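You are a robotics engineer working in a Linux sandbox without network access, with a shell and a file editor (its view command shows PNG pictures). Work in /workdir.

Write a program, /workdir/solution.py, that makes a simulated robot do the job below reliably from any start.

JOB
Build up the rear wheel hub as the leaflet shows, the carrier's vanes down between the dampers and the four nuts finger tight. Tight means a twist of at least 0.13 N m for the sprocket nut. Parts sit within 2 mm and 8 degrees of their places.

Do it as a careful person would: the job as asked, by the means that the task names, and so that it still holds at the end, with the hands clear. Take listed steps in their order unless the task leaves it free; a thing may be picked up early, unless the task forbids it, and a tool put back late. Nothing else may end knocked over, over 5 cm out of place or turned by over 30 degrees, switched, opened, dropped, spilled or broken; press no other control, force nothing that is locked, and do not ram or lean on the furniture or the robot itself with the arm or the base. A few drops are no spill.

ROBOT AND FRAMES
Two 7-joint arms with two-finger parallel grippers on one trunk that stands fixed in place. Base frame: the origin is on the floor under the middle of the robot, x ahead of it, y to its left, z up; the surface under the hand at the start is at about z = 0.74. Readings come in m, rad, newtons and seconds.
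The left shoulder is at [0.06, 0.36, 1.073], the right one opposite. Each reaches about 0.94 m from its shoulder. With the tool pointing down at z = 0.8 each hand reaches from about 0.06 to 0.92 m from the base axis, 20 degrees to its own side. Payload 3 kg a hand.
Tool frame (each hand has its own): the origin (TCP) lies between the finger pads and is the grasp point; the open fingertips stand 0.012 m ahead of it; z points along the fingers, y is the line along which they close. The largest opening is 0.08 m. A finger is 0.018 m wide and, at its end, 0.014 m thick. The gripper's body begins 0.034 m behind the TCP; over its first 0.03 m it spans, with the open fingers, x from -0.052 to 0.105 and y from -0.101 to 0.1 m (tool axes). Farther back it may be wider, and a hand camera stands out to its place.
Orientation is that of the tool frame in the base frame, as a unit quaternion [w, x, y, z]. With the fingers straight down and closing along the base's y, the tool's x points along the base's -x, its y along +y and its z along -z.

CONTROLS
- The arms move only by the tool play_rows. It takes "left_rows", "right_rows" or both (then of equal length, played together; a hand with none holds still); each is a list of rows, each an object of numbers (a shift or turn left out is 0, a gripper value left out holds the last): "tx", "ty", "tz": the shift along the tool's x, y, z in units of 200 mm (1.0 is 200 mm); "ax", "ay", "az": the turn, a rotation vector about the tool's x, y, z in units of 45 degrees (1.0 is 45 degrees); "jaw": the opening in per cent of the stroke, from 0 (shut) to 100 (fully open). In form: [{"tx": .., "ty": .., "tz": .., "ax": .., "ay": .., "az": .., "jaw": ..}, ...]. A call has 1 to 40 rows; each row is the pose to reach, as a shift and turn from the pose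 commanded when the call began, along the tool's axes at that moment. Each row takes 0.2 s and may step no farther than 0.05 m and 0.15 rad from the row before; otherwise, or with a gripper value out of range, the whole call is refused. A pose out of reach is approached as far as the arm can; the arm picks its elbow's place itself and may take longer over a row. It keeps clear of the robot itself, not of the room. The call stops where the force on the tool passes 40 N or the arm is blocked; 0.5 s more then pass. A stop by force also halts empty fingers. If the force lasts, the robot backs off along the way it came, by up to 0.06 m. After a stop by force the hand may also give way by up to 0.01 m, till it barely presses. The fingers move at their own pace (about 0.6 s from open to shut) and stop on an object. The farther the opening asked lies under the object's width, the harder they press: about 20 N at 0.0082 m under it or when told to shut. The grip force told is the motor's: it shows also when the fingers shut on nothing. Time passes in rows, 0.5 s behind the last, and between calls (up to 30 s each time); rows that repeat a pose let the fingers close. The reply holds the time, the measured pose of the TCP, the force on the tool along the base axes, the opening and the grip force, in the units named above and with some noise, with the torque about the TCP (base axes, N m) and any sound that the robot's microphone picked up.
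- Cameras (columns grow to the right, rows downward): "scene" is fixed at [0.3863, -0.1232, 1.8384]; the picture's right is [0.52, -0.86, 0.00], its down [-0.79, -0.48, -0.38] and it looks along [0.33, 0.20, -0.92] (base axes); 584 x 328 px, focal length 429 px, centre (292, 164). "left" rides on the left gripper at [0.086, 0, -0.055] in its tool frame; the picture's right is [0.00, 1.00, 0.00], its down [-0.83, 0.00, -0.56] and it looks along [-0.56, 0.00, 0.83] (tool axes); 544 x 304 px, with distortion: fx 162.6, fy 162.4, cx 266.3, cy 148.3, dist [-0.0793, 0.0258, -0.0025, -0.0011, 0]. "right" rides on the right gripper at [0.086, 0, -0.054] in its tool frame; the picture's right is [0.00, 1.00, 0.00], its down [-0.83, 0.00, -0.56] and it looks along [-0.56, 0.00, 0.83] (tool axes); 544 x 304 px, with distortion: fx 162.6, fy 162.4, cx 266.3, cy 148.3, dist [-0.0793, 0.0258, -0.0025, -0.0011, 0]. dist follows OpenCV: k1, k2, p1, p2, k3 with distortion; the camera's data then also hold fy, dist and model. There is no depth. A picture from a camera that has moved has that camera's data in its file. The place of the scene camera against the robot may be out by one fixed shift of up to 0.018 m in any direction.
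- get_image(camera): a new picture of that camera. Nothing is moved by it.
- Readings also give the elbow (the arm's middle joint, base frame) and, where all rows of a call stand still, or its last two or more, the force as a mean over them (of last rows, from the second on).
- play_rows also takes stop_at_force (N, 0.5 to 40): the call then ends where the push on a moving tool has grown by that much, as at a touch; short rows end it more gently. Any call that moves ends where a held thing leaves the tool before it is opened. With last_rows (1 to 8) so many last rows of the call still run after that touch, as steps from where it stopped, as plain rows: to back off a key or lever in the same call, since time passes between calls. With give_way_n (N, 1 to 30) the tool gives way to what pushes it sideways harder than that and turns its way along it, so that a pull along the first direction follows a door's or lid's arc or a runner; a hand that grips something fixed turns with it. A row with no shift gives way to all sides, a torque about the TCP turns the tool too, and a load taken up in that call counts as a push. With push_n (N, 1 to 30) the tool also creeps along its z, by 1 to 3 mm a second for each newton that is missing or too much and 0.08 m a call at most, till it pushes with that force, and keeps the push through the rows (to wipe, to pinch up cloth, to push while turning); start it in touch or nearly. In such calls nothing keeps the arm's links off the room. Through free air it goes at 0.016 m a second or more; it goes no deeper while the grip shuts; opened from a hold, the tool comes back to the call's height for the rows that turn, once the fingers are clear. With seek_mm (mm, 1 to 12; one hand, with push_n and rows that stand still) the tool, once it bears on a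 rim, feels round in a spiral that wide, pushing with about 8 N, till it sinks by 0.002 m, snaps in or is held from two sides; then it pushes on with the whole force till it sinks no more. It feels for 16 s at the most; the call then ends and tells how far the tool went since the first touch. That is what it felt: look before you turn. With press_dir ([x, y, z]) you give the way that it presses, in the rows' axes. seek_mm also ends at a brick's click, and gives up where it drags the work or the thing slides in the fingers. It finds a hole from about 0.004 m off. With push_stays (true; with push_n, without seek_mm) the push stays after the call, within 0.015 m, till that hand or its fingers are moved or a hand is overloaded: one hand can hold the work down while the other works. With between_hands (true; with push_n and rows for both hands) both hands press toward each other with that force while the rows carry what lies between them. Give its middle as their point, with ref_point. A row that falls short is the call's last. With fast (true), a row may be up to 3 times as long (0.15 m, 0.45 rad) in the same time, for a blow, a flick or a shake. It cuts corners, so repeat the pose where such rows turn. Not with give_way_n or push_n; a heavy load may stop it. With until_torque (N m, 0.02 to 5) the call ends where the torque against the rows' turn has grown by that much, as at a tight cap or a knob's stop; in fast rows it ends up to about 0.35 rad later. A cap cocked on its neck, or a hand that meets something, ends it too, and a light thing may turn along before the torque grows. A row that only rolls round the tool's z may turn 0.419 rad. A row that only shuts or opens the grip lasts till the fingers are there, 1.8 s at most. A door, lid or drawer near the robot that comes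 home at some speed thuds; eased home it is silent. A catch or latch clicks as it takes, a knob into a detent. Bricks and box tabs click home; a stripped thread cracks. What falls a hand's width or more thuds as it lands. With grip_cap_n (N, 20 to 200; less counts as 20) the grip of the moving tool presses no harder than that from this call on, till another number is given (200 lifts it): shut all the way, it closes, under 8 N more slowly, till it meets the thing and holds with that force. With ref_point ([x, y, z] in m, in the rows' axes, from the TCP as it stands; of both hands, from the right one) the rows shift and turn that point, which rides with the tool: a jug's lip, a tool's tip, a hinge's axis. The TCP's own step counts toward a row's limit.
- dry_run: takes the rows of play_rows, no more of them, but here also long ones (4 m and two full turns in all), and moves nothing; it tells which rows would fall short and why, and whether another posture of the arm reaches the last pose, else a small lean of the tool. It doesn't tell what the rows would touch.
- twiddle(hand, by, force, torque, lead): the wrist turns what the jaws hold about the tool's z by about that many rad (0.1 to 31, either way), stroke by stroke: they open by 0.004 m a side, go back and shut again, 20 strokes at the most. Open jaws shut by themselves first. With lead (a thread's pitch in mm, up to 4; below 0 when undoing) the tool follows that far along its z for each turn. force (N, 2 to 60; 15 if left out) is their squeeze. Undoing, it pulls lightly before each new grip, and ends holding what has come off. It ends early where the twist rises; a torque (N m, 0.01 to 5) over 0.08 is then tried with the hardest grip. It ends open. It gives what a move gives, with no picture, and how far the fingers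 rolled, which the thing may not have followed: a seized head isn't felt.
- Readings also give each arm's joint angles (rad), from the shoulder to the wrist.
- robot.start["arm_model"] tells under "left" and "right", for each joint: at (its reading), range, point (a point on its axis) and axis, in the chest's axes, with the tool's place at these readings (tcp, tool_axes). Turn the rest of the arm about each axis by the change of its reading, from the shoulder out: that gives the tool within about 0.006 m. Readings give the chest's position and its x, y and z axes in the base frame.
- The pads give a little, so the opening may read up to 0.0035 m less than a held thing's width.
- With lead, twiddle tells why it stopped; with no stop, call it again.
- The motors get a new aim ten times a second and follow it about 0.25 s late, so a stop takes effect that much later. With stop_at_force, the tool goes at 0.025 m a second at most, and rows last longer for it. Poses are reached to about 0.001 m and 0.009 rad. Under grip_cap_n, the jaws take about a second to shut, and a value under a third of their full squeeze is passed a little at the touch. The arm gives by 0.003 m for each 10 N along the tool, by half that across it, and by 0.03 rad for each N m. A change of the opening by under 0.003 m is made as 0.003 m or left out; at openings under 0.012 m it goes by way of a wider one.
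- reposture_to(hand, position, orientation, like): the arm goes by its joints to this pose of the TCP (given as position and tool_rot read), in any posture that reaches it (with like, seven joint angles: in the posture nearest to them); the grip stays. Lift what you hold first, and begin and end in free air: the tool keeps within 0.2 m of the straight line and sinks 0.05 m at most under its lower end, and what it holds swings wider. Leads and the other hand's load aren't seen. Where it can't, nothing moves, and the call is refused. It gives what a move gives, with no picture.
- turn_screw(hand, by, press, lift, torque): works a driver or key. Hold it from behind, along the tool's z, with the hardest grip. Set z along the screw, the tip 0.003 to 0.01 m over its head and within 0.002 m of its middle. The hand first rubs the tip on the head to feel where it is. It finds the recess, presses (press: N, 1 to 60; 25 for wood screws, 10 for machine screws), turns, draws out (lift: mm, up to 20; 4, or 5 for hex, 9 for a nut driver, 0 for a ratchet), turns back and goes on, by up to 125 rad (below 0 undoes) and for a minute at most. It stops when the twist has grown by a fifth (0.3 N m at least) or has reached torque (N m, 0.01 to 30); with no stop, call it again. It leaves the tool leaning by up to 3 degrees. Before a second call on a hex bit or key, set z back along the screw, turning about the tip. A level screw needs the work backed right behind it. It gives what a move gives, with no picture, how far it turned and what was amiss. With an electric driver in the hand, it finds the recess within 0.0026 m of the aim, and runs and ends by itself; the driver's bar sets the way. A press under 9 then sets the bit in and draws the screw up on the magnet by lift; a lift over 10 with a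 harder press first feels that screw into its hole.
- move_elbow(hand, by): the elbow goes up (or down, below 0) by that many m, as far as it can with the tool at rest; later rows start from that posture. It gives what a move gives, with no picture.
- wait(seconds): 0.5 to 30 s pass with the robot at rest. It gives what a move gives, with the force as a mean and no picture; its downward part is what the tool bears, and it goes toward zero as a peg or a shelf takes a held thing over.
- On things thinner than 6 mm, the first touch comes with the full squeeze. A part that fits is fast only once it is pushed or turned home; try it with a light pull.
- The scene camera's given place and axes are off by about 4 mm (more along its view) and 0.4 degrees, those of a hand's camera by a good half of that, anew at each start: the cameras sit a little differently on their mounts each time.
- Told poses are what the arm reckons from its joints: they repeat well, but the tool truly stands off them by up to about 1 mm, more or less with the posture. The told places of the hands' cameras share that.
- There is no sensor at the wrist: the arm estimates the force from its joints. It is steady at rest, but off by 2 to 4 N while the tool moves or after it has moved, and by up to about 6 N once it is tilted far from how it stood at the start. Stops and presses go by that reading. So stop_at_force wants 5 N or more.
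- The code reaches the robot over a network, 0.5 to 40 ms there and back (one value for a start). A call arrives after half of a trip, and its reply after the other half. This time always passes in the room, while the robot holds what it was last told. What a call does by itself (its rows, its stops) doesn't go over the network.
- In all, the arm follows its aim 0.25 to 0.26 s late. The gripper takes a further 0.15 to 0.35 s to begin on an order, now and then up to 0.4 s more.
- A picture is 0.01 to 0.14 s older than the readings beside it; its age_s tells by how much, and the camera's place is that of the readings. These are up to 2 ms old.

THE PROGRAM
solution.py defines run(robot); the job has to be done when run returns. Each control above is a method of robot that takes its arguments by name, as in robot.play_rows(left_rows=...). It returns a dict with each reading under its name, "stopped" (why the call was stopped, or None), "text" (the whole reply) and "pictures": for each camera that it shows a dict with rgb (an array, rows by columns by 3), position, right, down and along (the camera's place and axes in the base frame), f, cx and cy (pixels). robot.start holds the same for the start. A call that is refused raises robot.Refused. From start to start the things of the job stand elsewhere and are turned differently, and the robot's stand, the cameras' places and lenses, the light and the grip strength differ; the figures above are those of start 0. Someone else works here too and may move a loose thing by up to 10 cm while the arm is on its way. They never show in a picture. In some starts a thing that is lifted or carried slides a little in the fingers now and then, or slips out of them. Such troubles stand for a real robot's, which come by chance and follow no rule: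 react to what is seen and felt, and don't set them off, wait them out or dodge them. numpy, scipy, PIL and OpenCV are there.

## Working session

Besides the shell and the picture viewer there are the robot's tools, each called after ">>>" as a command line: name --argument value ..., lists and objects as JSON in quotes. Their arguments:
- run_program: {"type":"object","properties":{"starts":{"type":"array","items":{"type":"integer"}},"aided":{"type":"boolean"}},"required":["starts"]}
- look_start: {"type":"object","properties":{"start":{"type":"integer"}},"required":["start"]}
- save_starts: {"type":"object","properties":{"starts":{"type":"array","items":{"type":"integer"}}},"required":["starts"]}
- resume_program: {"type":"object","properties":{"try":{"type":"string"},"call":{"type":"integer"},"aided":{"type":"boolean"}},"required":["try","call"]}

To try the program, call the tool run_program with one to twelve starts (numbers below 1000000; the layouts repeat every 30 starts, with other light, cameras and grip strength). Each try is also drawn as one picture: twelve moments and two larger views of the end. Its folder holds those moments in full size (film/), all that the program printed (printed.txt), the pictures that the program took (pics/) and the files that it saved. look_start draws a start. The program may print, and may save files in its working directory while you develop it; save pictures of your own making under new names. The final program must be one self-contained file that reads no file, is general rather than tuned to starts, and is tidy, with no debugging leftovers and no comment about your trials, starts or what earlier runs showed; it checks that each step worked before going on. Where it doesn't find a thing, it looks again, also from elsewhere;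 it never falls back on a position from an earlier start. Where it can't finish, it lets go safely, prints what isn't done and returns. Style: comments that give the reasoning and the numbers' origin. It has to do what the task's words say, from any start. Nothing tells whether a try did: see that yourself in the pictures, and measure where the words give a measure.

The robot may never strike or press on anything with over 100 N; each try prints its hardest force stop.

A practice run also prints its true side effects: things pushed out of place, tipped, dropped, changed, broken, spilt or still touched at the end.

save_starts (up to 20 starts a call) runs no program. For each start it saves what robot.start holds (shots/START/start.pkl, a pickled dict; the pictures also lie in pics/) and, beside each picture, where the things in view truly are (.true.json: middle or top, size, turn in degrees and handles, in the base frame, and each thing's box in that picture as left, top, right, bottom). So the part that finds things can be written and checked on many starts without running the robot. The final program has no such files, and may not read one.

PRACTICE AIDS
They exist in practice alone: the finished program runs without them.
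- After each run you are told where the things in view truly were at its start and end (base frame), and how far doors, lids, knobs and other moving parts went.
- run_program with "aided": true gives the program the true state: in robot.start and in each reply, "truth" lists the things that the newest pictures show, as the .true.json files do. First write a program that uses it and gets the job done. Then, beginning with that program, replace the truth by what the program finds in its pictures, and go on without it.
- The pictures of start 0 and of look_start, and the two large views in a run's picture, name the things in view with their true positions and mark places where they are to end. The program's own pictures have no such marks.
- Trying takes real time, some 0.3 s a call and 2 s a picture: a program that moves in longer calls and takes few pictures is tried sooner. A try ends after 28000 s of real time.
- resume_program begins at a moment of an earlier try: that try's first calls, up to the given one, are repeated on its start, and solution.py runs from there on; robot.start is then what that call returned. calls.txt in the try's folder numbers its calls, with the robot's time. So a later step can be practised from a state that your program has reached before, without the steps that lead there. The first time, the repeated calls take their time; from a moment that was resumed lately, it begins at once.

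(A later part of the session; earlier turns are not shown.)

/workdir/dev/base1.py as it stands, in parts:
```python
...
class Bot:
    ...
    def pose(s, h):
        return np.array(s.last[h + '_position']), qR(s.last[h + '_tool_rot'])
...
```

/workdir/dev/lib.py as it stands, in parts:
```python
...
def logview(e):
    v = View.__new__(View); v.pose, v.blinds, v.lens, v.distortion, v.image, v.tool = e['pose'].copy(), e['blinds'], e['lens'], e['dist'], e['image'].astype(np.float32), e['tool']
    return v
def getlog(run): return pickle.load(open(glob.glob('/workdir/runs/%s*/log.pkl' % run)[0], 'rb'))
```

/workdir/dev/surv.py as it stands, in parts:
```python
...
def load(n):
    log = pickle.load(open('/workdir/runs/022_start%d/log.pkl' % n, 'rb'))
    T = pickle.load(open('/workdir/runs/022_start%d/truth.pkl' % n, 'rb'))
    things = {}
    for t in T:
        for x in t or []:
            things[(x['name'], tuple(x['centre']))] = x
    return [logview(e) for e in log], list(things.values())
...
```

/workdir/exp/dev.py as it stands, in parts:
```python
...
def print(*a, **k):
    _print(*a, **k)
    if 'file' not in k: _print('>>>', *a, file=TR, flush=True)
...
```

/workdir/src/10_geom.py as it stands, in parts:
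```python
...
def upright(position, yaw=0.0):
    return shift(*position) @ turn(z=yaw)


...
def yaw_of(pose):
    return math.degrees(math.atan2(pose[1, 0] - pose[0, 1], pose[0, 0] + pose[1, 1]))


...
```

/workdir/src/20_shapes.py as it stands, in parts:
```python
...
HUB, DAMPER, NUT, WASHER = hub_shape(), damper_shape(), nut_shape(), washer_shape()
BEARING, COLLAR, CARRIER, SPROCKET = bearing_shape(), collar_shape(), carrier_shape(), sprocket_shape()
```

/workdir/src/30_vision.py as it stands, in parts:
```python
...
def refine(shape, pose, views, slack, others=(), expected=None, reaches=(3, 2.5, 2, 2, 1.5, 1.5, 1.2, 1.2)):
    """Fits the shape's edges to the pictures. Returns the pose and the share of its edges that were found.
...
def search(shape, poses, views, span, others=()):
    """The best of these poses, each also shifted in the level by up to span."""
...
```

```bash
cd /workdir && awk '/== fit collar/{f=1} f' runs/025_start5/trace.txt | cut -c1-210 | head -120
```

```text
== fit collar [ 0.  0. 50.] call 825 real 1272 loose hub0 bea0 dam0 car0 spr0 was0 nut0 col1
  l c826 t1277.3 n2 [ 642.4 -163.8  901.7] y150.3 err [ 0.4 -0.1 -0.7] F [0.  1.1 0.1] op 12.5/0   
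  l c827 t1282.2 n21 [607.8 336.9 939.4] y-46.1 err [-1.5 -0.1 -0. ] F [ 1.  -0.5 -0.8] op 79.9/0   
  l c828 t1284.5 n9 [598.3 480.  949.7] y0.2 err [-1.7  0.  -0.3] F [-0.6  0.3 -0.2] op 79.9/0   
  r c829 t1287.7 n13 [ 841.2 -312.9  821.4] y-0.8 err [ 0.2 -0.3  0.2] F [-0.7 -0.7  0.1] op 79.9/0   
 look 106 take call 830
   fit#504 collar examine [106] [ 822.88 -309.73  753.18] yaw -1.24 lean [ 0.02 -0.  ] q 0.86
  r c831 t1289.1 n4 [ 822.9 -310.1  781.6] y-1.3 err [ 0.  -0.4  0.4] F [ 0.3  0.  -0.1] op 39.6/0   
 look 107 take call 832
   fit#505 collar examine [106, 107] [ 822.16 -309.93  755.5 ] yaw -1.58 lean [-0.01 -0.04] q 0.68
  r c833 t1290.9 n4 [ 822.4 -309.9  758.2] y-1.8 err [ 0.2  0.  -0.3] F [ 2.5 -1.6 -1.5] op 39.6/0 {'stop_at_force': 7}  
   lower -> -0.30
  r c834 t1292.0 n1 [ 822.5 -309.8  758.3] y-1.8 err [ 0.3  0.1 -0.1] F [-0.5 -2.1  1. ] op 25.1/30   
  r c835 t1293.2 n3 [ 821.9 -310.   782.6] y-1.8 err [-0.3 -0.1 -0.8] F [-0.2 -1.1 -1.4] op 25.1/30   
  r c836 t1294.5 n4 [ 821.9 -309.9  926.7] y-1.8 err [-0.3  0.  -0.6] F [ 0.8 -0.2 -2.5] op 25.1/30   
  r c837 t1297.1 n10 [ 642.  -109.2  926.7] y30.6 err [ 0.2  0.5 -0.6] F [-0.2  0.9  0. ] op 25.1/31   
 look 108 sight call 838
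   fit#506 collar see_load [108] [ 2.07  0.12 -0.24] yaw 0.01 lean [-0.25  0.25] q 0.93
   fit#507 sprocket see_hub [108] [ 640.96 -110.64  829.86] yaw 90.01 lean [ 0.02 -0.05] q 0.76
  r c839 t1298.2 n2 [ 639.1 -111.4  892.6] y30.0 err [-0.4  0.2 -0.7] F [ 1.   0.  -1.5] op 25.1/30   
 look 109 sight call 840
   fit#508 collar see_load [109] [-0.01  0.01 -0.13] yaw 0.01 lean [0.07 0.14] q 0.96
   fit#509 sprocket see_hub [109] [ 641.09 -110.62  830.  ] yaw 90.18 lean [-0.04 -0.05] q 0.74
  r c841 t1299.4 n2 [ 640.1 -112.   889.1] y30.0 err [ 0.4 -0.4  0.6] F [-1.5 -2.5 -1.7] op 25.1/30   
  r c842 t1300.1 n1 [ 639.3 -111.2  888.7] y30.0 err [-0.1  0.1  0.6] F [-0.4 -0.8 -1.2] op 25.1/30   
  r c843 t1300.8 n1 [ 639.2 -111.7  887.8] y30.5 err [-0.6 -0.1 -0. ] F [ 0.6 -1.   0. ] op 25.1/30   
  r c844 t1301.6 n1 [ 640.6 -111.1  889.1] y30.0 err [0.3 0.4 0.6] F [-0.3 -1.3 -2.1] op 25.1/30   
  r c845 t1303.6 n7 [ 640.3 -111.3  880.4] y30.0 err [0.6 0.3 2.9] F [ 2.  -1.1 -1.6] op 25.1/30 {'stop_at_force': 7} stopped in row 7 (right hand): the force on the tool changed by as much as was asked; the co
  r c846 t1304.7 n3 [ 640.8 -110.7  879.9] y30.0 err [1.1 0.9 2.4] F [ 4.5 -0.2  3.1] op 25.1/30 {'stop_at_force': 7}  
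   lower -> 2.43
  r c847 t1305.9 n3 [ 640.1 -112.   891. ] y30.0 err [-0.6 -1.2 -2.5] F [ 1.6 -0.8 -1.1] op 25.1/30   
  r c848 t1306.8 n2 [ 639.4 -111.6  891.9] y30.0 err [-0.3 -0.  -1.6] F [ 0.5 -1.5 -0.6] op 25.1/30   
 look 110 sight call 849
   fit#510 collar see_load [110] [ 0.1   0.02 -0.06] yaw 0.01 lean [-0.19  0.17] q 0.93
   fit#511 sprocket see_hub [110] [ 641.04 -110.83  829.96] yaw 90.16 lean [ 0.   -0.03] q 0.80
  r c850 t1308.0 n2 [ 638.8 -112.1  888.2] y30.3 err [-0.7 -0.2 -0.3] F [-1.4 -0.4 -0.9] op 25.1/30   
  r c851 t1308.7 n1 [ 639.8 -111.3  888.4] y30.3 err [-0.3  0.4 -0.4] F [-1.6 -1.1 -1.2] op 25.1/30   
  r c852 t1309.5 n1 [ 639.8 -113.   888.9] y30.3 err [-0.  -0.8 -0. ] F [ 1.   1.  -1.4] op 25.1/30   
  r c853 t1310.2 n1 [ 639.4 -111.4  887.9] y29.8 err [-0.2 -0.3 -0.7] F [-0.3  0.3  0.1] op 25.1/30   
  r c854 t1312.2 n7 [ 640.1 -111.5  880.7] y30.2 err [0.6 0.4 3.2] F [1.2 0.1 3.7] op 25.1/30 {'stop_at_force': 7}  
   lower -> 3.16
  r c855 t1317.0 n5 [ 643.4 -109.2  858. ] y30.3 err [  3.7   2.5 -20.5] F [-2.1 -1.4  0.1] op 25.1/30 {'push_n': 12, 'seek_mm': 3} stopped in row 5 (right hand): it sank and bears again, or is held from two si
  r c856 t1318.1 n3 [ 643.  -109.4  858.9] y30.3 err [ 3.5  2.5 -2.7] F [ 0.3  0.7 -0.2] op 25.1/30 {'stop_at_force': 7} stopped in row 3 (right hand): the force on the tool changed by as much as was asked; the
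   lower -> -2.74
>>> Trying again to fit a collar: the hub is not under the collar
  r c857 t1319.0 n2 [ 642.9 -110.   927.7] y30.3 err [-0.1 -0.6  0.4] F [ 0.7  0.3 -1.8] op 25.1/30   
  r c858 t1322.2 n13 [ 820.3 -310.1  773. ] y-1.7 err [-0.  -0.1 -0.7] F [-1.2 -0.8 -1.3] op 25.1/30   
  r c859 t1323.5 n4 [ 820.2 -310.5  759.4] y-1.7 err [-0.1 -0.5  0.7] F [ 2.  -1.9 -1.2] op 25.1/30 {'stop_at_force': 7}  
   lower -> 0.66
  r c860 t1324.7 n1 [ 820.2 -310.5  759.3] y-1.1 err [-0.1 -0.2  0.2] F [ 1.9 -1.3 -0.1] op 35.0/0   
  r c861 t1326.2 n5 [ 820.5 -310.1  902.7] y-1.1 err [0.2 0.2 0.4] F [ 0.   0.4 -1.2] op 35.0/0   
== fit collar [ 0.  0. 50.] call 861 real 1309 loose hub0 bea0 dam0 car0 spr0 was0 nut0 col1
  r c862 t1328.1 n6 [ 841.6 -310.8  817.6] y-1.7 err [-0.5 -0.3 -0.9] F [-0.1 -0.3 -0.8] op 79.9/0   
 look 111 take call 863
   fit#512 collar examine [111] [ 820.22 -310.39  753.3 ] yaw -1.81 lean [-0.03 -0.03] q 0.95
  r c864 t1329.6 n4 [ 820.4 -309.5  782. ] y-1.7 err [0.2 0.9 0.7] F [-1.2 -0.9 -1.2] op 39.9/0   
 look 112 take call 865
   fit#513 collar examine [111, 112] [ 819.17 -310.13  756.5 ] yaw -4.34 lean [0. 0.] q 0.69
  r c866 t1331.3 n4 [ 819.6 -310.3  759.4] y-4.2 err [ 0.4 -0.2 -0.1] F [ 1.  -0.3 -1.1] op 39.9/0 {'stop_at_force': 7}  
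   lower -> -0.10
  r c867 t1332.5 n1 [ 819.6 -310.2  759.4] y-4.2 err [ 0.3 -0.  -0.1] F [ 0.1 -0.9 -0.9] op 25.1/30   
  r c868 t1333.6 n3 [ 819.3 -310.1  784.8] y-4.2 err [0.  0.1 0.3] F [-0.2 -0.2 -1.8] op 25.1/30   
  r c869 t1335.0 n4 [ 819.5 -310.3  927.2] y-4.2 err [ 0.2 -0.1 -0.1] F [ 0.1  0.5 -1.4] op 25.1/30   
  r c870 t1337.5 n10 [ 641.3 -110.5  927.4] y30.2 err [-0.1  0.1  0.1] F [ 0.1 -0.8 -1.2] op 25.1/30   
 look 113 sight call 871
   fit#514 collar see_load [113] [ 1.66  0.05 -0.43] yaw -0.00 lean [-0.11  0.19] q 0.82
   fit#515 sprocket see_hub [113] [ 641.08 -110.29  829.82] yaw 90.02 lean [ 0.02 -0.01] q 0.75
  r c872 t1338.7 n2 [ 639.7 -111.   893. ] y30.2 err [-0.3 -0.1 -0.6] F [ 0.6 -0.6 -0.7] op 25.1/30   
 look 114 sight call 873
   fit#516 collar see_load [114] [ 0.21 -0.14 -0.27] yaw -0.00 lean [-0.06  0.18] q 0.93
   fit#517 sprocket see_hub [114] [ 641.12 -110.46  830.  ] yaw 90.13 lean [-0.05 -0.04] q 0.79
  r c874 t1339.8 n2 [ 640.  -111.   888.8] y30.2 err [ 0.1  0.1 -0.1] F [ 0.9 -1.6 -0.5] op 25.1/30   
  r c875 t1341.8 n7 [ 641.3 -110.5  879.4] y30.2 err [1.4 0.6 1.5] F [2.7 1.4 1.3] op 25.1/30 {'stop_at_force': 7}  
   lower -> 1.49
  r c876 t1343.3 n5 [ 642.4 -110.1  866.5] y30.2 err [2.5 1.  4.5] F [5.6 2.5 4.5] op 25.1/31 {'stop_at_force': 7}  
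   lower -> 4.49
  r c877 t1344.7 n4 [ 639.6 -110.9  888.7] y30.1 err [-2.8 -0.8 -5.2] F [ 0.1  0.9 -0.6] op 25.1/30   
  r c878 t1345.6 n2 [ 640.6 -111.7  894.2] y30.1 err [ 0.7 -0.6  0.3] F [-0.3 -1.  -0.7] op 25.1/30   
 look 115 sight call 879
   fit#518 collar see_load [115] [ 0.55  0.04 -0.04] yaw -0.01 lean [-0.11 -0.11] q 0.78
   fit#519 sprocket see_hub [115] [ 641.18 -110.54  829.92] yaw 90.05 lean [-0.06 -0.06] q 0.77
  r c880 t1346.8 n2 [ 639.4 -111.1  889.3] y30.3 err [-0.1  0.4  0.3] F [ 0.9  0.4 -1.4] op 25.1/30   
  r c881 t1348.7 n7 [ 640.4 -111.2  879.6] y30.3 err [0.9 0.3 1.6] F [3.9 1.4 2.8] op 25.1/30 {'stop_at_force': 7}  
   lower -> 1.64
  r c882 t1350.2 n5 [ 642.2 -110.3  866.9] y30.3 err [2.7 1.2 4.8] F [6.5 1.  6.5] op 24.8/30 {'stop_at_force': 7}  
   lower -> 4.84
  r c883 t1351.6 n4 [ 639.8 -111.4  889.1] y30.1 err [-2.4 -1.1 -4.9] F [ 0.2 -1.6 -1.7] op 24.8/30   
  r c884 t1352.5 n2 [ 640.  -111.4  894.4] y29.7 err [0.5 0.1 0.4] F [ 1.  -0.6 -0.3] op 24.8/30   
 look 116 sight call 885
   fit#520 collar see_load [116] [ 0.54 -0.01 -0.13] yaw -0.02 lean [-0.31 -0.11] q 0.71
   fit#521 sprocket see_hub [116] [ 641.18 -110.51  830.07] yaw 90.02 lean [-0.06 -0.02] q 0.76
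  r c886 t1353.7 n2 [ 639.2 -112.   889.8] y29.7 err [ 0.2 -0.3  0.7] F [-1.7 -1.5 -2.5] op 24.8/30   
  r c887 t1355.7 n7 [ 639.4 -111.8  880.6] y29.7 err [ 0.4 -0.1  2.5] F [ 1.4 -0.4  1.2] op 24.8/30 {'stop_at_force': 7} stopped in row 7 (right hand): the force on the tool changed by as much as was asked; the
  r c888 t1356.6 n2 [ 640.  -111.6  879.7] y30.0 err [1.  0.1 1.6] F [ 3.5  0.6 -0.1] op 24.8/30 {'stop_at_force': 7}  
   lower -> 1.60
  r c889 t1358.0 n5 [ 641.1 -111.   871. ] y30.0 err [2.1 0.7 8.8] F [ 4.9  2.  -1.3] op 24.4/30 {'stop_at_force': 7} stopped in row 4 (right hand): the force on the tool changed by as much as was asked; the co
  r c890 t1359.2 n3 [ 640.1 -111.3  867.5] y30.1 err [1.1 0.4 5.3] F [7.5 2.6 3.8] op 23.4/30 {'stop_at_force': 7}  
   lower -> 5.30
  r c891 t1360.5 n4 [ 637.1 -112.7  889.7] y30.1 err [-3.  -1.4 -4.4] F [ 1.2 -0.6 -1. ] op 23.4/30   
>>> Trying again to fit a collar: the collar does not go in
  r c892 t1361.3 n1 [ 636.1 -112.5  927.3] y30.1 err [-1.   0.2  0. ] F [ 0.3 -1.7 -2.6] op 23.4/30   
  r c893 t1364.4 n13 [ 816.1 -309.9  776.2] y-4.4 err [-0.6 -0.   0.9] F [ 0.1 -1.3 -1.5] op 23.4/30   
  r c894 t1366.0 n5 [ 816.5 -309.8  760.2] y-4.4 err [-0.2  0.1 -0.1] F [ 0.5  0.7 -1.6] op 23.4/30 {'stop_at_force': 7}  
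   lower -> -0.09
  r c895 t1367.1 n1 [ 816.5 -309.8  760.2] y-4.4 err [-0.1  0.1 -0.1] F [ 0.4  0.4 -1.4] op 33.7/0   
  r c896 t1368.6 n5 [ 816.8 -309.7  903.3] y-4.4 err [0.2 0.2 1. ] F [ 0.3 -0.4 -1.4] op 33.7/0   
== fit collar [ 0.  0. 50.] call 896 real 1350 loose hub0 bea0 dam0 car0 spr0 was0 nut0 col1
  r c897 t1370.8 n7 [ 838.8 -306.3  819.3] y10.6 err [-0.   0.1 -0.2] F [ 0.  -0.9 -1.1] op 79.5/0   
 look 117 take call 898
   fit#522 collar examine [117] [ 821.03 -309.21  753.55] yaw -3.55 lean [-0.05 -0.03] q 0.94
  r c899 t1372.2 n4 [ 821.  -309.5  781.5] y11.3 err [-0.  -0.3 -0. ] F [ 0.1 -1.7 -0.8] op 39.6/0   
 look 118 take call 900
   fit#523 collar examine [117, 118] [ 819.89 -309.62  756.66] yaw -4.61 lean [-0.01 -0.05] q 0.62
  r c901 t1373.9 n4 [ 819.9 -309.5  759.4] y10.3 err [ 0.   0.1 -0.3] F [-0.2  1.1 -0.4] op 39.6/0 {'stop_at_force': 7}  
   lower -> -0.26
  r c902 t1375.1 n1 [ 820.  -309.4  759.3] y10.3 err [ 0.1  0.2 -0.3] F [ 0.   0.4 -0.6] op 25.1/30   
  r c903 t1376.2 n3 [ 819.7 -309.5  784.3] y10.3 err [-0.2  0.1 -0.3] F [-0.2 -1.3 -2.5] op 25.1/30   
  r c904 t1377.6 n4 [ 819.8 -309.6  927.2] y10.3 err [-0.1 -0.  -0.1] F [-0.1 -0.5 -1.7] op 25.1/30   
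  r c905 t1380.1 n10 [ 641.2 -110.9  926.5] y30.0 err [-0.1 -0.5 -0.8] F [ 0.2  0.2 -1. ] op 25.1/30   
 look 119 sight call 906
```

```bash
cd /workdir/dev && cat t8.py; cat > t13.py <<'EOF'
# examine: per-top fits on the two near views
from lib import *
SH = {s.name: s for s in (HUB, DAMPER, NUT, WASHER, COLLAR, BEARING, CARRIER, SPROCKET)}
for run in ('025_start0', '025_start5', '025_start6', '025_start20'):
    L = getlog(run); F = pickle.load(open('/workdir/runs/%s/fits.pkl' % run, 'rb')); S = pickle.load(open('/workdir/runs/%s/states.pkl' % run, 'rb'))
    arms = list(S.values())[0]['arms']
    for f in F:
        if 'examine' in f['who'] and len(f['views']) == 2:
            V = [logview(L[i]) for i in f['views']]; shape = SH[f['shape']]; table = arms[L[f['views'][0]]['side'] == 'right'][1]
            out = []
            for top in shape.tops:
                eye = V[0].pose[:3, 3]; p = f['pose'][:3, 3]; q = eye + (p - eye) * (table + top - eye[2]) / (p[2] - eye[2])
                T, s = refine(shape, search(shape, [upright(q, yaw_of(f['pose']))], V, 3), V, (5, 5, 0.3, .3, .3, 5))
                out.append('%4.1f: z%5.1f q%.2f' % (top, T[2, 3] - table, s))
            T, s = refine(shape, f['pose'], V, (5, 5, 5, .3, .3, 5), reaches=(3,3,3,2.5,2,2,1.5,1.5,1.2,1.2))
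            print(run[4:], f['shape'][:6], f['views'], 'was z%.1f q%.2f |' % (f['pose'][2, 3] - table, f['q']), ' | '.join(out), '| free z%.1f q%.2f' % (T[2, 3] - table, s))
EOF
python t13.py
```

```text
from lib import *
for run in ('025_start0', '025_start5', '025_start6', '025_start20'):
    L = getlog(run); F = pickle.load(open('/workdir/runs/%s/fits.pkl' % run, 'rb'))
    for f in F:
        if 'see_load' in f['who']:
            e = L[f['views'][0]]; t = [t for t in e['truth'] if np.linalg.norm(np.array(t['centre']) * 1000 - e['tool'][:3, 3]) < 30]
            if f['shape'] in ('washer', 'nut') or abs(f['pose'][:3, 3]).max() > 1.2 or f['q'] < 0.7 or (t and t[0]['tilt'] > 1):
                print(run[4:], f['views'], f['shape'], np.round(f['pose'][:3, 3], 1), 'q%.2f' % f['q'], 'op', round(e['opening'], 1), 'lean %.0f' % lean_of(e['tool'] @ DOWN), [(x['tilt'], np.round(np.array(x['centre']) * 1000 - e['tool'][:3, 3]).tolist()) for x in t])
start0 bearin [17, 18] was z17.8 q0.95 | 18.0: z 17.9 q0.96 | 14.0: z 15.1 q0.54 | free z17.8 q0.96
start0 damper [22, 23] was z28.2 q1.00 | 28.0: z 28.2 q1.00 | 24.0: z 24.9 q0.52 | free z28.2 q1.00
start0 damper [26, 27] was z28.7 q0.99 | 28.0: z 28.4 q0.99 | 24.0: z 24.9 q0.46 | free z28.7 q0.98
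start0 damper [30, 31] was z28.3 q1.00 | 28.0: z 28.2 q1.00 | 24.0: z 24.9 q0.50 | free z28.3 q1.00
start0 damper [34, 35] was z28.9 q0.99 | 28.0: z 28.5 q0.99 | 24.0: z 24.6 q0.54 | free z29.0 q0.97
start0 damper [38, 39] was z28.5 q1.00 | 28.0: z 28.3 q1.00 | 24.0: z 24.8 q0.48 | free z28.5 q1.00
start0 damper [42, 43] was z28.4 q1.00 | 28.0: z 28.2 q1.00 | 24.0: z 24.6 q0.65 | free z28.4 q1.00
start0 damper [46, 47] was z28.0 q1.00 | 28.0: z 28.0 q0.99 | 24.0: z 25.0 q0.59 | free z28.0 q0.99
start0 damper [50, 51] was z27.8 q1.00 | 28.0: z 27.9 q0.99 | 24.0: z 25.0 q0.61 | free z27.8 q0.99
start0 carrie [55, 56] was z27.7 q0.72 | 28.0: z 27.8 q0.67 | 24.0: z 27.2 q0.63 | free z27.7 q0.67
start0 sprock [59, 60] was z29.5 q0.96 | 30.0: z 29.6 q0.93 | 10.0: z 10.0 q0.19 |  6.0: z  6.1 q0.21 | free z29.5 q0.93
start0 washer [63, 64] was z15.1 q0.85 | 14.5: z 14.7 q0.81 |  6.5: z  6.6 q0.46 |  2.5: z  2.6 q0.37 | free z15.2 q0.78
start0 washer [67, 68] was z15.4 q0.92 | 14.5: z 14.9 q0.80 |  6.5: z  6.6 q0.31 |  2.5: z  2.5 q0.29 | free z15.5 q0.80
start0 washer [71, 72] was z14.5 q0.91 | 14.5: z 14.5 q0.84 |  6.5: z  6.5 q0.44 |  2.5: z  2.4 q0.36 | free z14.5 q0.84
start0 washer [75, 76] was z15.2 q0.99 | 14.5: z 14.7 q0.88 |  6.5: z  6.6 q0.36 |  2.5: z  2.5 q0.36 | free z15.4 q0.87
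start0 nut [79, 80] was z15.3 q0.98 | 15.0: z 15.2 q0.97 | 11.0: z 11.0 q0.52 | free z15.3 q0.97
start0 nut [83, 84] was z15.5 q0.97 | 15.0: z 15.3 q0.93 | 11.0: z 11.3 q0.39 | free z15.5 q0.93
start0 nut [91, 92] was z14.6 q0.97 | 15.0: z 14.8 q0.95 | 11.0: z 11.6 q0.64 | free z14.6 q0.95
start0 nut [95, 96] was z16.0 q0.99 | 15.0: z 15.5 q0.99 | 11.0: z 11.3 q0.46 | free z16.1 q0.99
start0 collar [99, 100] was z13.1 q0.66 | 18.0: z 17.8 q0.47 | 14.0: z 14.0 q0.65 | free z13.6 q0.65
start5 bearin [17, 18] was z18.0 q0.96 | 18.0: z 18.0 q0.95 | 14.0: z 14.8 q0.58 | free z18.0 q0.95
start5 damper [22, 23] was z27.9 q1.00 | 28.0: z 27.9 q1.00 | 24.0: z 25.2 q0.65 | free z27.9 q1.00
start5 damper [28, 29] was z28.1 q1.00 | 28.0: z 28.1 q0.99 | 24.0: z 24.8 q0.57 | free z28.1 q0.99
start5 damper [32, 33] was z28.4 q1.00 | 28.0: z 28.3 q0.99 | 24.0: z 24.7 q0.53 | free z28.4 q1.00
start5 damper [36, 37] was z28.1 q1.00 | 28.0: z 28.0 q0.99 | 24.0: z 25.0 q0.59 | free z28.1 q0.99
start5 damper [40, 41] was z28.4 q1.00 | 28.0: z 28.3 q0.99 | 24.0: z 24.7 q0.59 | free z28.4 q0.99
start5 damper [46, 47] was z28.1 q1.00 | 28.0: z 28.1 q1.00 | 24.0: z 24.6 q0.79 | free z28.1 q1.00
start5 damper [51, 52] was z28.3 q1.00 | 28.0: z 28.2 q0.99 | 24.0: z 24.8 q0.54 | free z28.3 q0.99
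start5 damper [57, 58] was z28.1 q0.90 | 28.0: z 28.1 q0.85 | 24.0: z 24.3 q0.55 | free z28.1 q0.84
start5 carrie [62, 63] was z27.8 q0.71 | 28.0: z 27.8 q0.63 | 24.0: z 27.4 q0.59 | free z27.8 q0.65
start5 sprock [66, 67] was z30.1 q0.92 | 30.0: z 30.1 q0.92 | 10.0: z 10.0 q0.18 |  6.0: z  6.0 q0.18 | free z30.1 q0.91
start5 washer [70, 71] was z14.5 q0.88 | 14.5: z 14.5 q0.85 |  6.5: z  6.4 q0.42 |  2.5: z  2.5 q0.44 | free z14.5 q0.85
start5 washer [74, 75] was z15.3 q0.82 | 14.5: z 14.8 q0.75 |  6.5: z  6.4 q0.38 |  2.5: z  2.6 q0.44 | free z15.5 q0.77
start5 washer [78, 79] was z15.2 q0.94 | 14.5: z 14.8 q0.89 |  6.5: z  6.4 q0.45 |  2.5: z  2.7 q0.38 | free z15.3 q0.88
start5 washer [82, 83] was z14.8 q0.88 | 14.5: z 14.6 q0.83 |  6.5: z  6.4 q0.43 |  2.5: z  2.7 q0.35 | free z14.8 q0.86
start5 nut [88, 89] was z15.2 q1.00 | 15.0: z 15.1 q0.99 | 11.0: z 11.4 q0.56 | free z15.2 q0.99
start5 nut [94, 95] was z15.8 q0.93 | 15.0: z 15.4 q0.91 | 11.0: z 11.2 q0.53 | free z15.9 q0.91
start5 nut [98, 99] was z15.1 q0.97 | 15.0: z 15.1 q0.96 | 11.0: z 11.4 q0.53 | free z15.2 q0.96
start5 nut [102, 103] was z15.2 q0.99 | 15.0: z 15.1 q0.95 | 11.0: z 11.5 q0.58 | free z15.2 q0.95
start5 collar [106, 107] was z15.2 q0.68 | 18.0: z 17.7 q0.79 | 14.0: z 14.5 q0.66 | free z17.3 q0.83
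start5 collar [111, 112] was z16.2 q0.69 | 18.0: z 18.0 q0.86 | 14.0: z 14.5 q0.58 | free z17.9 q0.86
start5 collar [117, 118] was z16.4 q0.62 | 18.0: z 18.0 q0.86 | 14.0: z 14.5 q0.51 | free z17.9 q0.88
start5 collar [123, 124] was z16.2 q0.65 | 18.0: z 18.0 q0.85 | 14.0: z 14.4 q0.62 | free z18.0 q0.85
start6 bearin [29, 30] was z18.0 q1.00 | 18.0: z 18.0 q1.00 | 14.0: z 14.8 q0.63 | free z18.0 q1.00
start6 damper [34, 35] was z28.8 q1.00 | 28.0: z 28.5 q1.00 | 24.0: z 24.4 q0.47 | free z28.8 q1.00
start6 damper [38, 39] was z28.7 q1.00 | 28.0: z 28.5 q1.00 | 24.0: z 24.6 q0.44 | free z28.8 q1.00
start6 damper [42, 43] was z28.7 q1.00 | 28.0: z 28.5 q1.00 | 24.0: z 24.5 q0.49 | free z28.8 q1.00
start6 damper [46, 47] was z28.5 q1.00 | 28.0: z 28.3 q0.99 | 24.0: z 24.6 q0.50 | free z28.5 q0.99
start6 damper [50, 51] was z28.6 q1.00 | 28.0: z 28.4 q1.00 | 24.0: z 24.6 q0.50 | free z28.7 q1.00
start6 damper [54, 55] was z28.7 q1.00 | 28.0: z 28.4 q0.99 | 24.0: z 24.6 q0.68 | free z28.8 q0.99
start6 damper [58, 59] was z28.5 q1.00 | 28.0: z 28.3 q1.00 | 24.0: z 24.7 q0.51 | free z28.5 q1.00
start6 damper [62, 63] was z28.6 q1.00 | 28.0: z 28.4 q1.00 | 24.0: z 24.2 q0.51 | free z28.6 q1.00
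start6 carrie [67, 68] was z27.9 q0.73 | 28.0: z 27.9 q0.65 | 24.0: z 27.2 q0.55 | free z27.9 q0.65
start6 sprock [71, 72] was z30.0 q0.90 | 30.0: z 30.0 q0.88 | 10.0: z 10.0 q0.18 |  6.0: z  6.0 q0.17 | free z30.0 q0.88
start6 washer [77, 78] was z15.5 q0.88 | 14.5: z 14.8 q0.81 |  6.5: z  6.6 q0.31 |  2.5: z  2.5 q0.37 | free z15.8 q0.78
start6 washer [82, 83] was z15.4 q0.95 | 14.5: z 14.8 q0.84 |  6.5: z  6.5 q0.36 |  2.5: z  2.4 q0.45 | free z15.6 q0.84
start20 bearin [17, 18] was z18.0 q0.99 | 18.0: z 18.0 q0.98 | 14.0: z 14.7 q0.45 | free z18.0 q0.97
start20 damper [22, 23] was z28.5 q1.00 | 28.0: z 28.3 q1.00 | 24.0: z 24.7 q0.47 | free z28.5 q1.00
start20 damper [26, 27] was z28.6 q1.00 | 28.0: z 28.4 q1.00 | 24.0: z 24.7 q0.43 | free z28.6 q1.00
start20 damper [30, 31] was z28.9 q1.00 | 28.0: z 28.6 q1.00 | 24.0: z 24.5 q0.49 | free z28.9 q1.00
start20 damper [34, 35] was z28.7 q1.00 | 28.0: z 28.5 q1.00 | 24.0: z 24.7 q0.46 | free z28.8 q0.99
start20 damper [38, 39] was z28.7 q1.00 | 28.0: z 28.4 q0.99 | 24.0: z 24.6 q0.48 | free z28.7 q0.99
start20 damper [42, 43] was z28.7 q1.00 | 28.0: z 28.4 q0.99 | 24.0: z 24.5 q0.52 | free z28.7 q0.99
start20 damper [46, 47] was z28.4 q1.00 | 28.0: z 28.3 q1.00 | 24.0: z 24.8 q0.48 | free z28.4 q1.00
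```

```bash
cd /workdir && cat runs/025_start0/printed.txt | cut -c1-600 | tail -20; awk '/== fit nut/{f++} f==1' runs/025_start0/trace.txt | cut -c1-170 | tail -32; grep -E '^  [lr] c' runs/025_start6/trace.txt | sed -n 8,32p | cut -c1-200
```

```text
Trying again to fit a nut: the nut is not where it was
Trying again to fit a nut: the nut is not where it was
The hub is built up and the nuts are tight.
real 1219 s, sim 1227 s, 808 calls, 103 looks
  l c457 t720.5 n8 [697.7  63.4 849.3] y-179.5 err [ 0.2 -1.1  1.2] F [-2.3  0.8  5.3] op 16.5/20   
  l c458 t721.8 n1 [697.6  63.4 849.3] y-179.5 err [ 0.1 -1.1  1.2] F [-0.9  0.1  0.8] op 24.6/0   
  l c459 t723.9 n8 [697.1  63.6 848.3] y1.0 err [-0.4 -0.9  0.2] F [ 0.5 -0.9  1.7] op 24.6/0   
  l c460 t724.6 n1 [697.8  63.6 848.3] y0.5 err [ 0.3 -0.9  0.2] F [ 0.8 -0.3  2. ] op 24.6/0   
  l c461 t725.8 n1 [697.3  64.6 848.1] y0.5 err [-0.2  0.1  0. ] F [ 1.  -1.2  1.9] op 16.5/20   
  l c462 t727.7 n7 [698.   64.6 847.7] y-149.7 err [0.5 0.1 0.2] F [-0.4 -1.4  0.5] op 16.5/20   
  l c463 t728.6 n2 [698.1  64.4 847.6] y-179.7 err [ 0.6 -0.1  0.3] F [-0.1 -0.8  0.5] op 16.5/20   
  l c464 t729.8 n1 [698.   64.4 847.5] y-179.7 err [ 0.5 -0.1  0.2] F [-0.8 -0.4 -0.2] op 24.6/0   
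  l c465 t731.9 n8 [697.   64.8 846.9] y1.0 err [-0.5  0.3 -0.4] F [-1.  -1.2  0.6] op 24.6/0   
  l c466 t732.6 n1 [697.8  64.6 847.2] y0.3 err [ 0.3  0.1 -0.1] F [-1.3 -1.4  0.5] op 24.6/0   
  l c467 t733.8 n1 [698.   64.2 847.3] y0.3 err [ 0.5 -0.3 -0. ] F [ 0.4 -1.5  0.6] op 16.5/20   
  l c468 t735.7 n7 [697.4  63.7 846.8] y-149.7 err [-0.1 -0.8  0.1] F [-3.9 -2.5  0.7] op 16.5/20   
  l c469 t736.6 n2 [697.5  63.9 846.7] y-179.9 err [ 0.  -0.6  0.1] F [-2.3 -2.  -0.4] op 16.5/20   
  l c470 t737.7 n1 [698.2  64.5 846.8] y-179.5 err [ 0.7 -0.   0.2] F [ 0.1 -1.   0. ] op 24.6/0   
  l c471 t739.9 n8 [697.1  63.5 846.7] y0.9 err [-0.4 -1.   0.1] F [ 0.5 -2.1 -0.5] op 24.6/0   
  l c472 t740.6 n1 [698.5  64.4 846.6] y0.5 err [ 1.  -0.1  0. ] F [ 0.8 -2.  -0.2] op 24.6/0   
  l c473 t741.7 n1 [698.5  64.1 846.6] y0.5 err [ 1.  -0.4  0. ] F [ 1.  -2.9  0. ] op 16.5/20   
  l c474 t743.7 n7 [698.5  63.6 846.7] y-149.6 err [ 1.  -0.9  0.7] F [ 1.  -2.9  0.4] op 18.1/20   
  l c475 t744.8 n2 [697.8  63.4 846.4] y-179.9 err [ 0.3 -1.1  0.6] F [ 0.9 -3.2  0.1] op 18.4/20   
  l c476 t745.9 n1 [698.   64.9 846.6] y-179.4 err [0.5 0.4 0.8] F [0.1 0.  0.4] op 25.4/0   
  l c477 t748.0 n8 [697.9  65.2 845.7] y1.1 err [ 0.4  0.7 -0.1] F [-0.8 -0.5  0.4] op 25.4/0   
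  l c478 t748.7 n1 [697.8  64.8 846.2] y0.7 err [0.3 0.3 0.4] F [-0.4 -0.5  0.8] op 25.4/0   
  l c479 t749.9 n1 [697.5  64.3 846.2] y0.6 err [ 0.  -0.2  0.4] F [-0.3 -1.6  0.9] op 18.1/20   
  l c480 t751.8 n7 [698.8  63.2 846.3] y-149.6 err [ 1.3 -1.3  1.1] F [ 4.9 -4.5  0.4] op 18.1/20   
  l c481 t752.7 n2 [697.7  62.6 846.2] y-179.9 err [ 0.2 -1.9  1.1] F [-0.3 -4.9  1.6] op 18.4/20   
  l c482 t754.6 n1 [697.7  62.6 846.2] y179.9 err [ 0.2 -1.9  1.1] F [-1.5 -0.9  0.9] op 25.4/0   
  l c483 t755.7 n3 [698.   64.9 866.9] y-179.7 err [0.1 0.2 0.3] F [-0.7 -0.6  0.4] op 25.4/0   
  l c484 t757.4 n4 [697.9  64.8 867. ] y-179.7 err [-0.   0.1  0.4] F [-0.8 -0.6  0.6] op 12.4/0   
  l c485 t759.2 n10 [697.6  64.  855.3] y-179.7 err [-0.3 -0.7 12.7] F [-0.7 -0.4  1.3] op 12.2/0 {'stop_at_force': 7} stopped in row 6 (left hand): the force on the tool
  l c486 t760.4 n6 [698.7  64.  855.5] y-179.1 err [ 0.8 -0.7 12.9] F [-0.9 -0.4  0.8] op 12.4/0 {'stop_at_force': 7} stopped in row 3 (left hand): the force on the tool 
   lower -> 12.90
   feel -> 0.90
  r c12 t27.2 n4 [786.8 -40.2 806.6] y6.4 err [ 1.2 -0.   9.2] F [-0.1  0.8 -1.3] op 14.3/0 {'stop_at_force': 7} stopped in row 3 (right hand): the force on the tool changed by as much as was asked; t
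  r c13 t28.3 n1 [786.6 -40.2 806.6] y6.3 err [-0.2  0.   0. ] F [ 2.4  2.2 -1.8] op 7.1/42   
  r c14 t31.2 n40 [743.6 -44.1 807.1] y5.9 err [152.2  -1.9   2.5] F [ 1.1  0.9 -1.5] op 7.1/42  stopped in row 12 (right hand): the force on the tool passed its limit at 40 N (the readings are from a
  r c15 t32.4 n1 [744.9 -43.8 808.6] y5.9 err [1.3 0.3 1.5] F [ 3.8  1.5 -1.7] op 17.0/0   ['stops so far: 1, the hardest at 40 N']
  r c16 t33.7 n4 [743.9 -44.6 902.7] y6.0 err [ 0.3 -0.5  0.7] F [ 0.   0.7 -0.3] op 17.0/0   ['stops so far: 1, the hardest at 40 N']
  r c17 t35.4 n6 [771.8 -42.7 901.3] y-0.2 err [ 0.1  0.5 -0.7] F [-0.2  0.5 -0.4] op 79.7/0   ['stops so far: 1, the hardest at 40 N']
  r c19 t39.5 n8 [716.1 -71.7 901.8] y-36.1 err [-0.1 -0.5 -0.2] F [-0.1  0.9 -0.2] op 79.7/0   ['stops so far: 1, the hardest at 40 N']
  r c21 t42.3 n11 [716.  -70.8 902.4] y23.8 err [-0.2  0.4  0.4] F [ 0.3  0.8 -1.3] op 79.7/0   ['stops so far: 1, the hardest at 40 N']
  r c23 t45.1 n11 [715.9 -71.3 902.4] y83.8 err [-0.3 -0.1  0.4] F [-0.4  2.  -0.8] op 79.7/0   ['stops so far: 1, the hardest at 40 N']
  r c25 t53.6 n15 [743.9 -43.1 838.7] y5.9 err [-0.1  0.7 -0.2] F [ 0.2  1.6 -1.7] op 14.3/0   ['stops so far: 1, the hardest at 40 N']
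  r c26 t56.4 n12 [745.1 -43.6 806.6] y5.8 err [1.1 0.2 9.7] F [-0.2  0.9 -0.1] op 14.3/0 {'stop_at_force': 7} stopped in row 11 (right hand): the force on the tool changed by as much as was asked; th
  r c27 t57.5 n4 [745.1 -43.7 806.6] y5.9 err [1.1 0.1 9.7] F [ 0.   1.2 -0.2] op 14.3/0 {'stop_at_force': 7} stopped in row 3 (right hand): the force on the tool changed by as much as was asked; the 
  r c28 t58.4 n1 [745.  -43.8 806.7] y6.1 err [-0.1 -0.1  0.1] F [ 3.4  0.6 -0.5] op 7.1/42   ['stops so far: 1, the hardest at 40 N']
  r c29 t64.2 n36 [634.2 -46.6 808. ] y5.3 err [40.9 -2.9  1.4] F [ 1.4  2.1 -2. ] op 7.1/42  stopped in row 27 (right hand): the force on the tool passed its limit at 40 N (the readings are from afte
  r c30 t65.3 n1 [635.8 -46.5 809.4] y5.4 err [1.6 0.1 1.4] F [ 3.9  2.2 -1.2] op 16.7/0   ['stops so far: 2, the hardest at 40 N']
  r c31 t66.6 n4 [633.4 -46.8 902.1] y5.3 err [-0.8 -0.2  0.1] F [-0.2  1.4 -2.2] op 17.0/0   ['stops so far: 2, the hardest at 40 N']
  r c32 t68.6 n7 [770.1 -38.8 902.4] y-0.1 err [0.3 0.3 0.4] F [-1.6  1.9 -1.5] op 80.0/0   ['stops so far: 2, the hardest at 40 N']
  r c34 t72.6 n8 [609.6 -78.5 902.3] y-32.7 err [ 0.3 -0.1  0.3] F [-1.3  0.8 -0.7] op 80.0/0   ['stops so far: 2, the hardest at 40 N']
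  r c36 t75.4 n11 [609.5 -78.4 902.2] y27.1 err [ 0.2 -0.   0.2] F [-0.8  1.  -1.6] op 80.0/0   ['stops so far: 2, the hardest at 40 N']
  r c38 t78.2 n11 [609.4 -78.1 902.3] y87.0 err [0.1 0.3 0.3] F [-1.2  1.  -0.2] op 80.0/0   ['stops so far: 2, the hardest at 40 N']
  r c40 t86.7 n15 [635.2 -46.4 839.5] y5.1 err [-0.1 -0.  -0.4] F [-0.1  0.3 -2. ] op 13.9/0   ['stops so far: 2, the hardest at 40 N']
  r c41 t89.4 n12 [636.4 -46.4 806.6] y5.2 err [ 1.1 -0.   8.7] F [ 0.   0.3 -0.9] op 13.9/0 {'stop_at_force': 7} stopped in row 11 (right hand): the force on the tool changed by as much as was asked;
  r c42 t90.5 n4 [636.4 -46.4 806.5] y5.2 err [ 1.1 -0.   8.6] F [ 0.1  0.5 -0.7] op 13.9/0 {'stop_at_force': 7} stopped in row 3 (right hand): the force on the tool changed by as much as was asked; t
  r c43 t91.5 n1 [636.3 -46.6 806.6] y5.4 err [-0.1 -0.2  0.1] F [ 2.5  0.9 -1. ] op 7.1/42   ['stops so far: 2, the hardest at 40 N']
  r c44 t93.7 n14 [611.7 -49.1 806.9] y4.6 err [18.4 -3.1  0.4] F [ 2.   0.9 -1.9] op 7.1/43  stopped in row 9 (right hand): the force on the tool passed its limit at 40 N (the readings are from after
```

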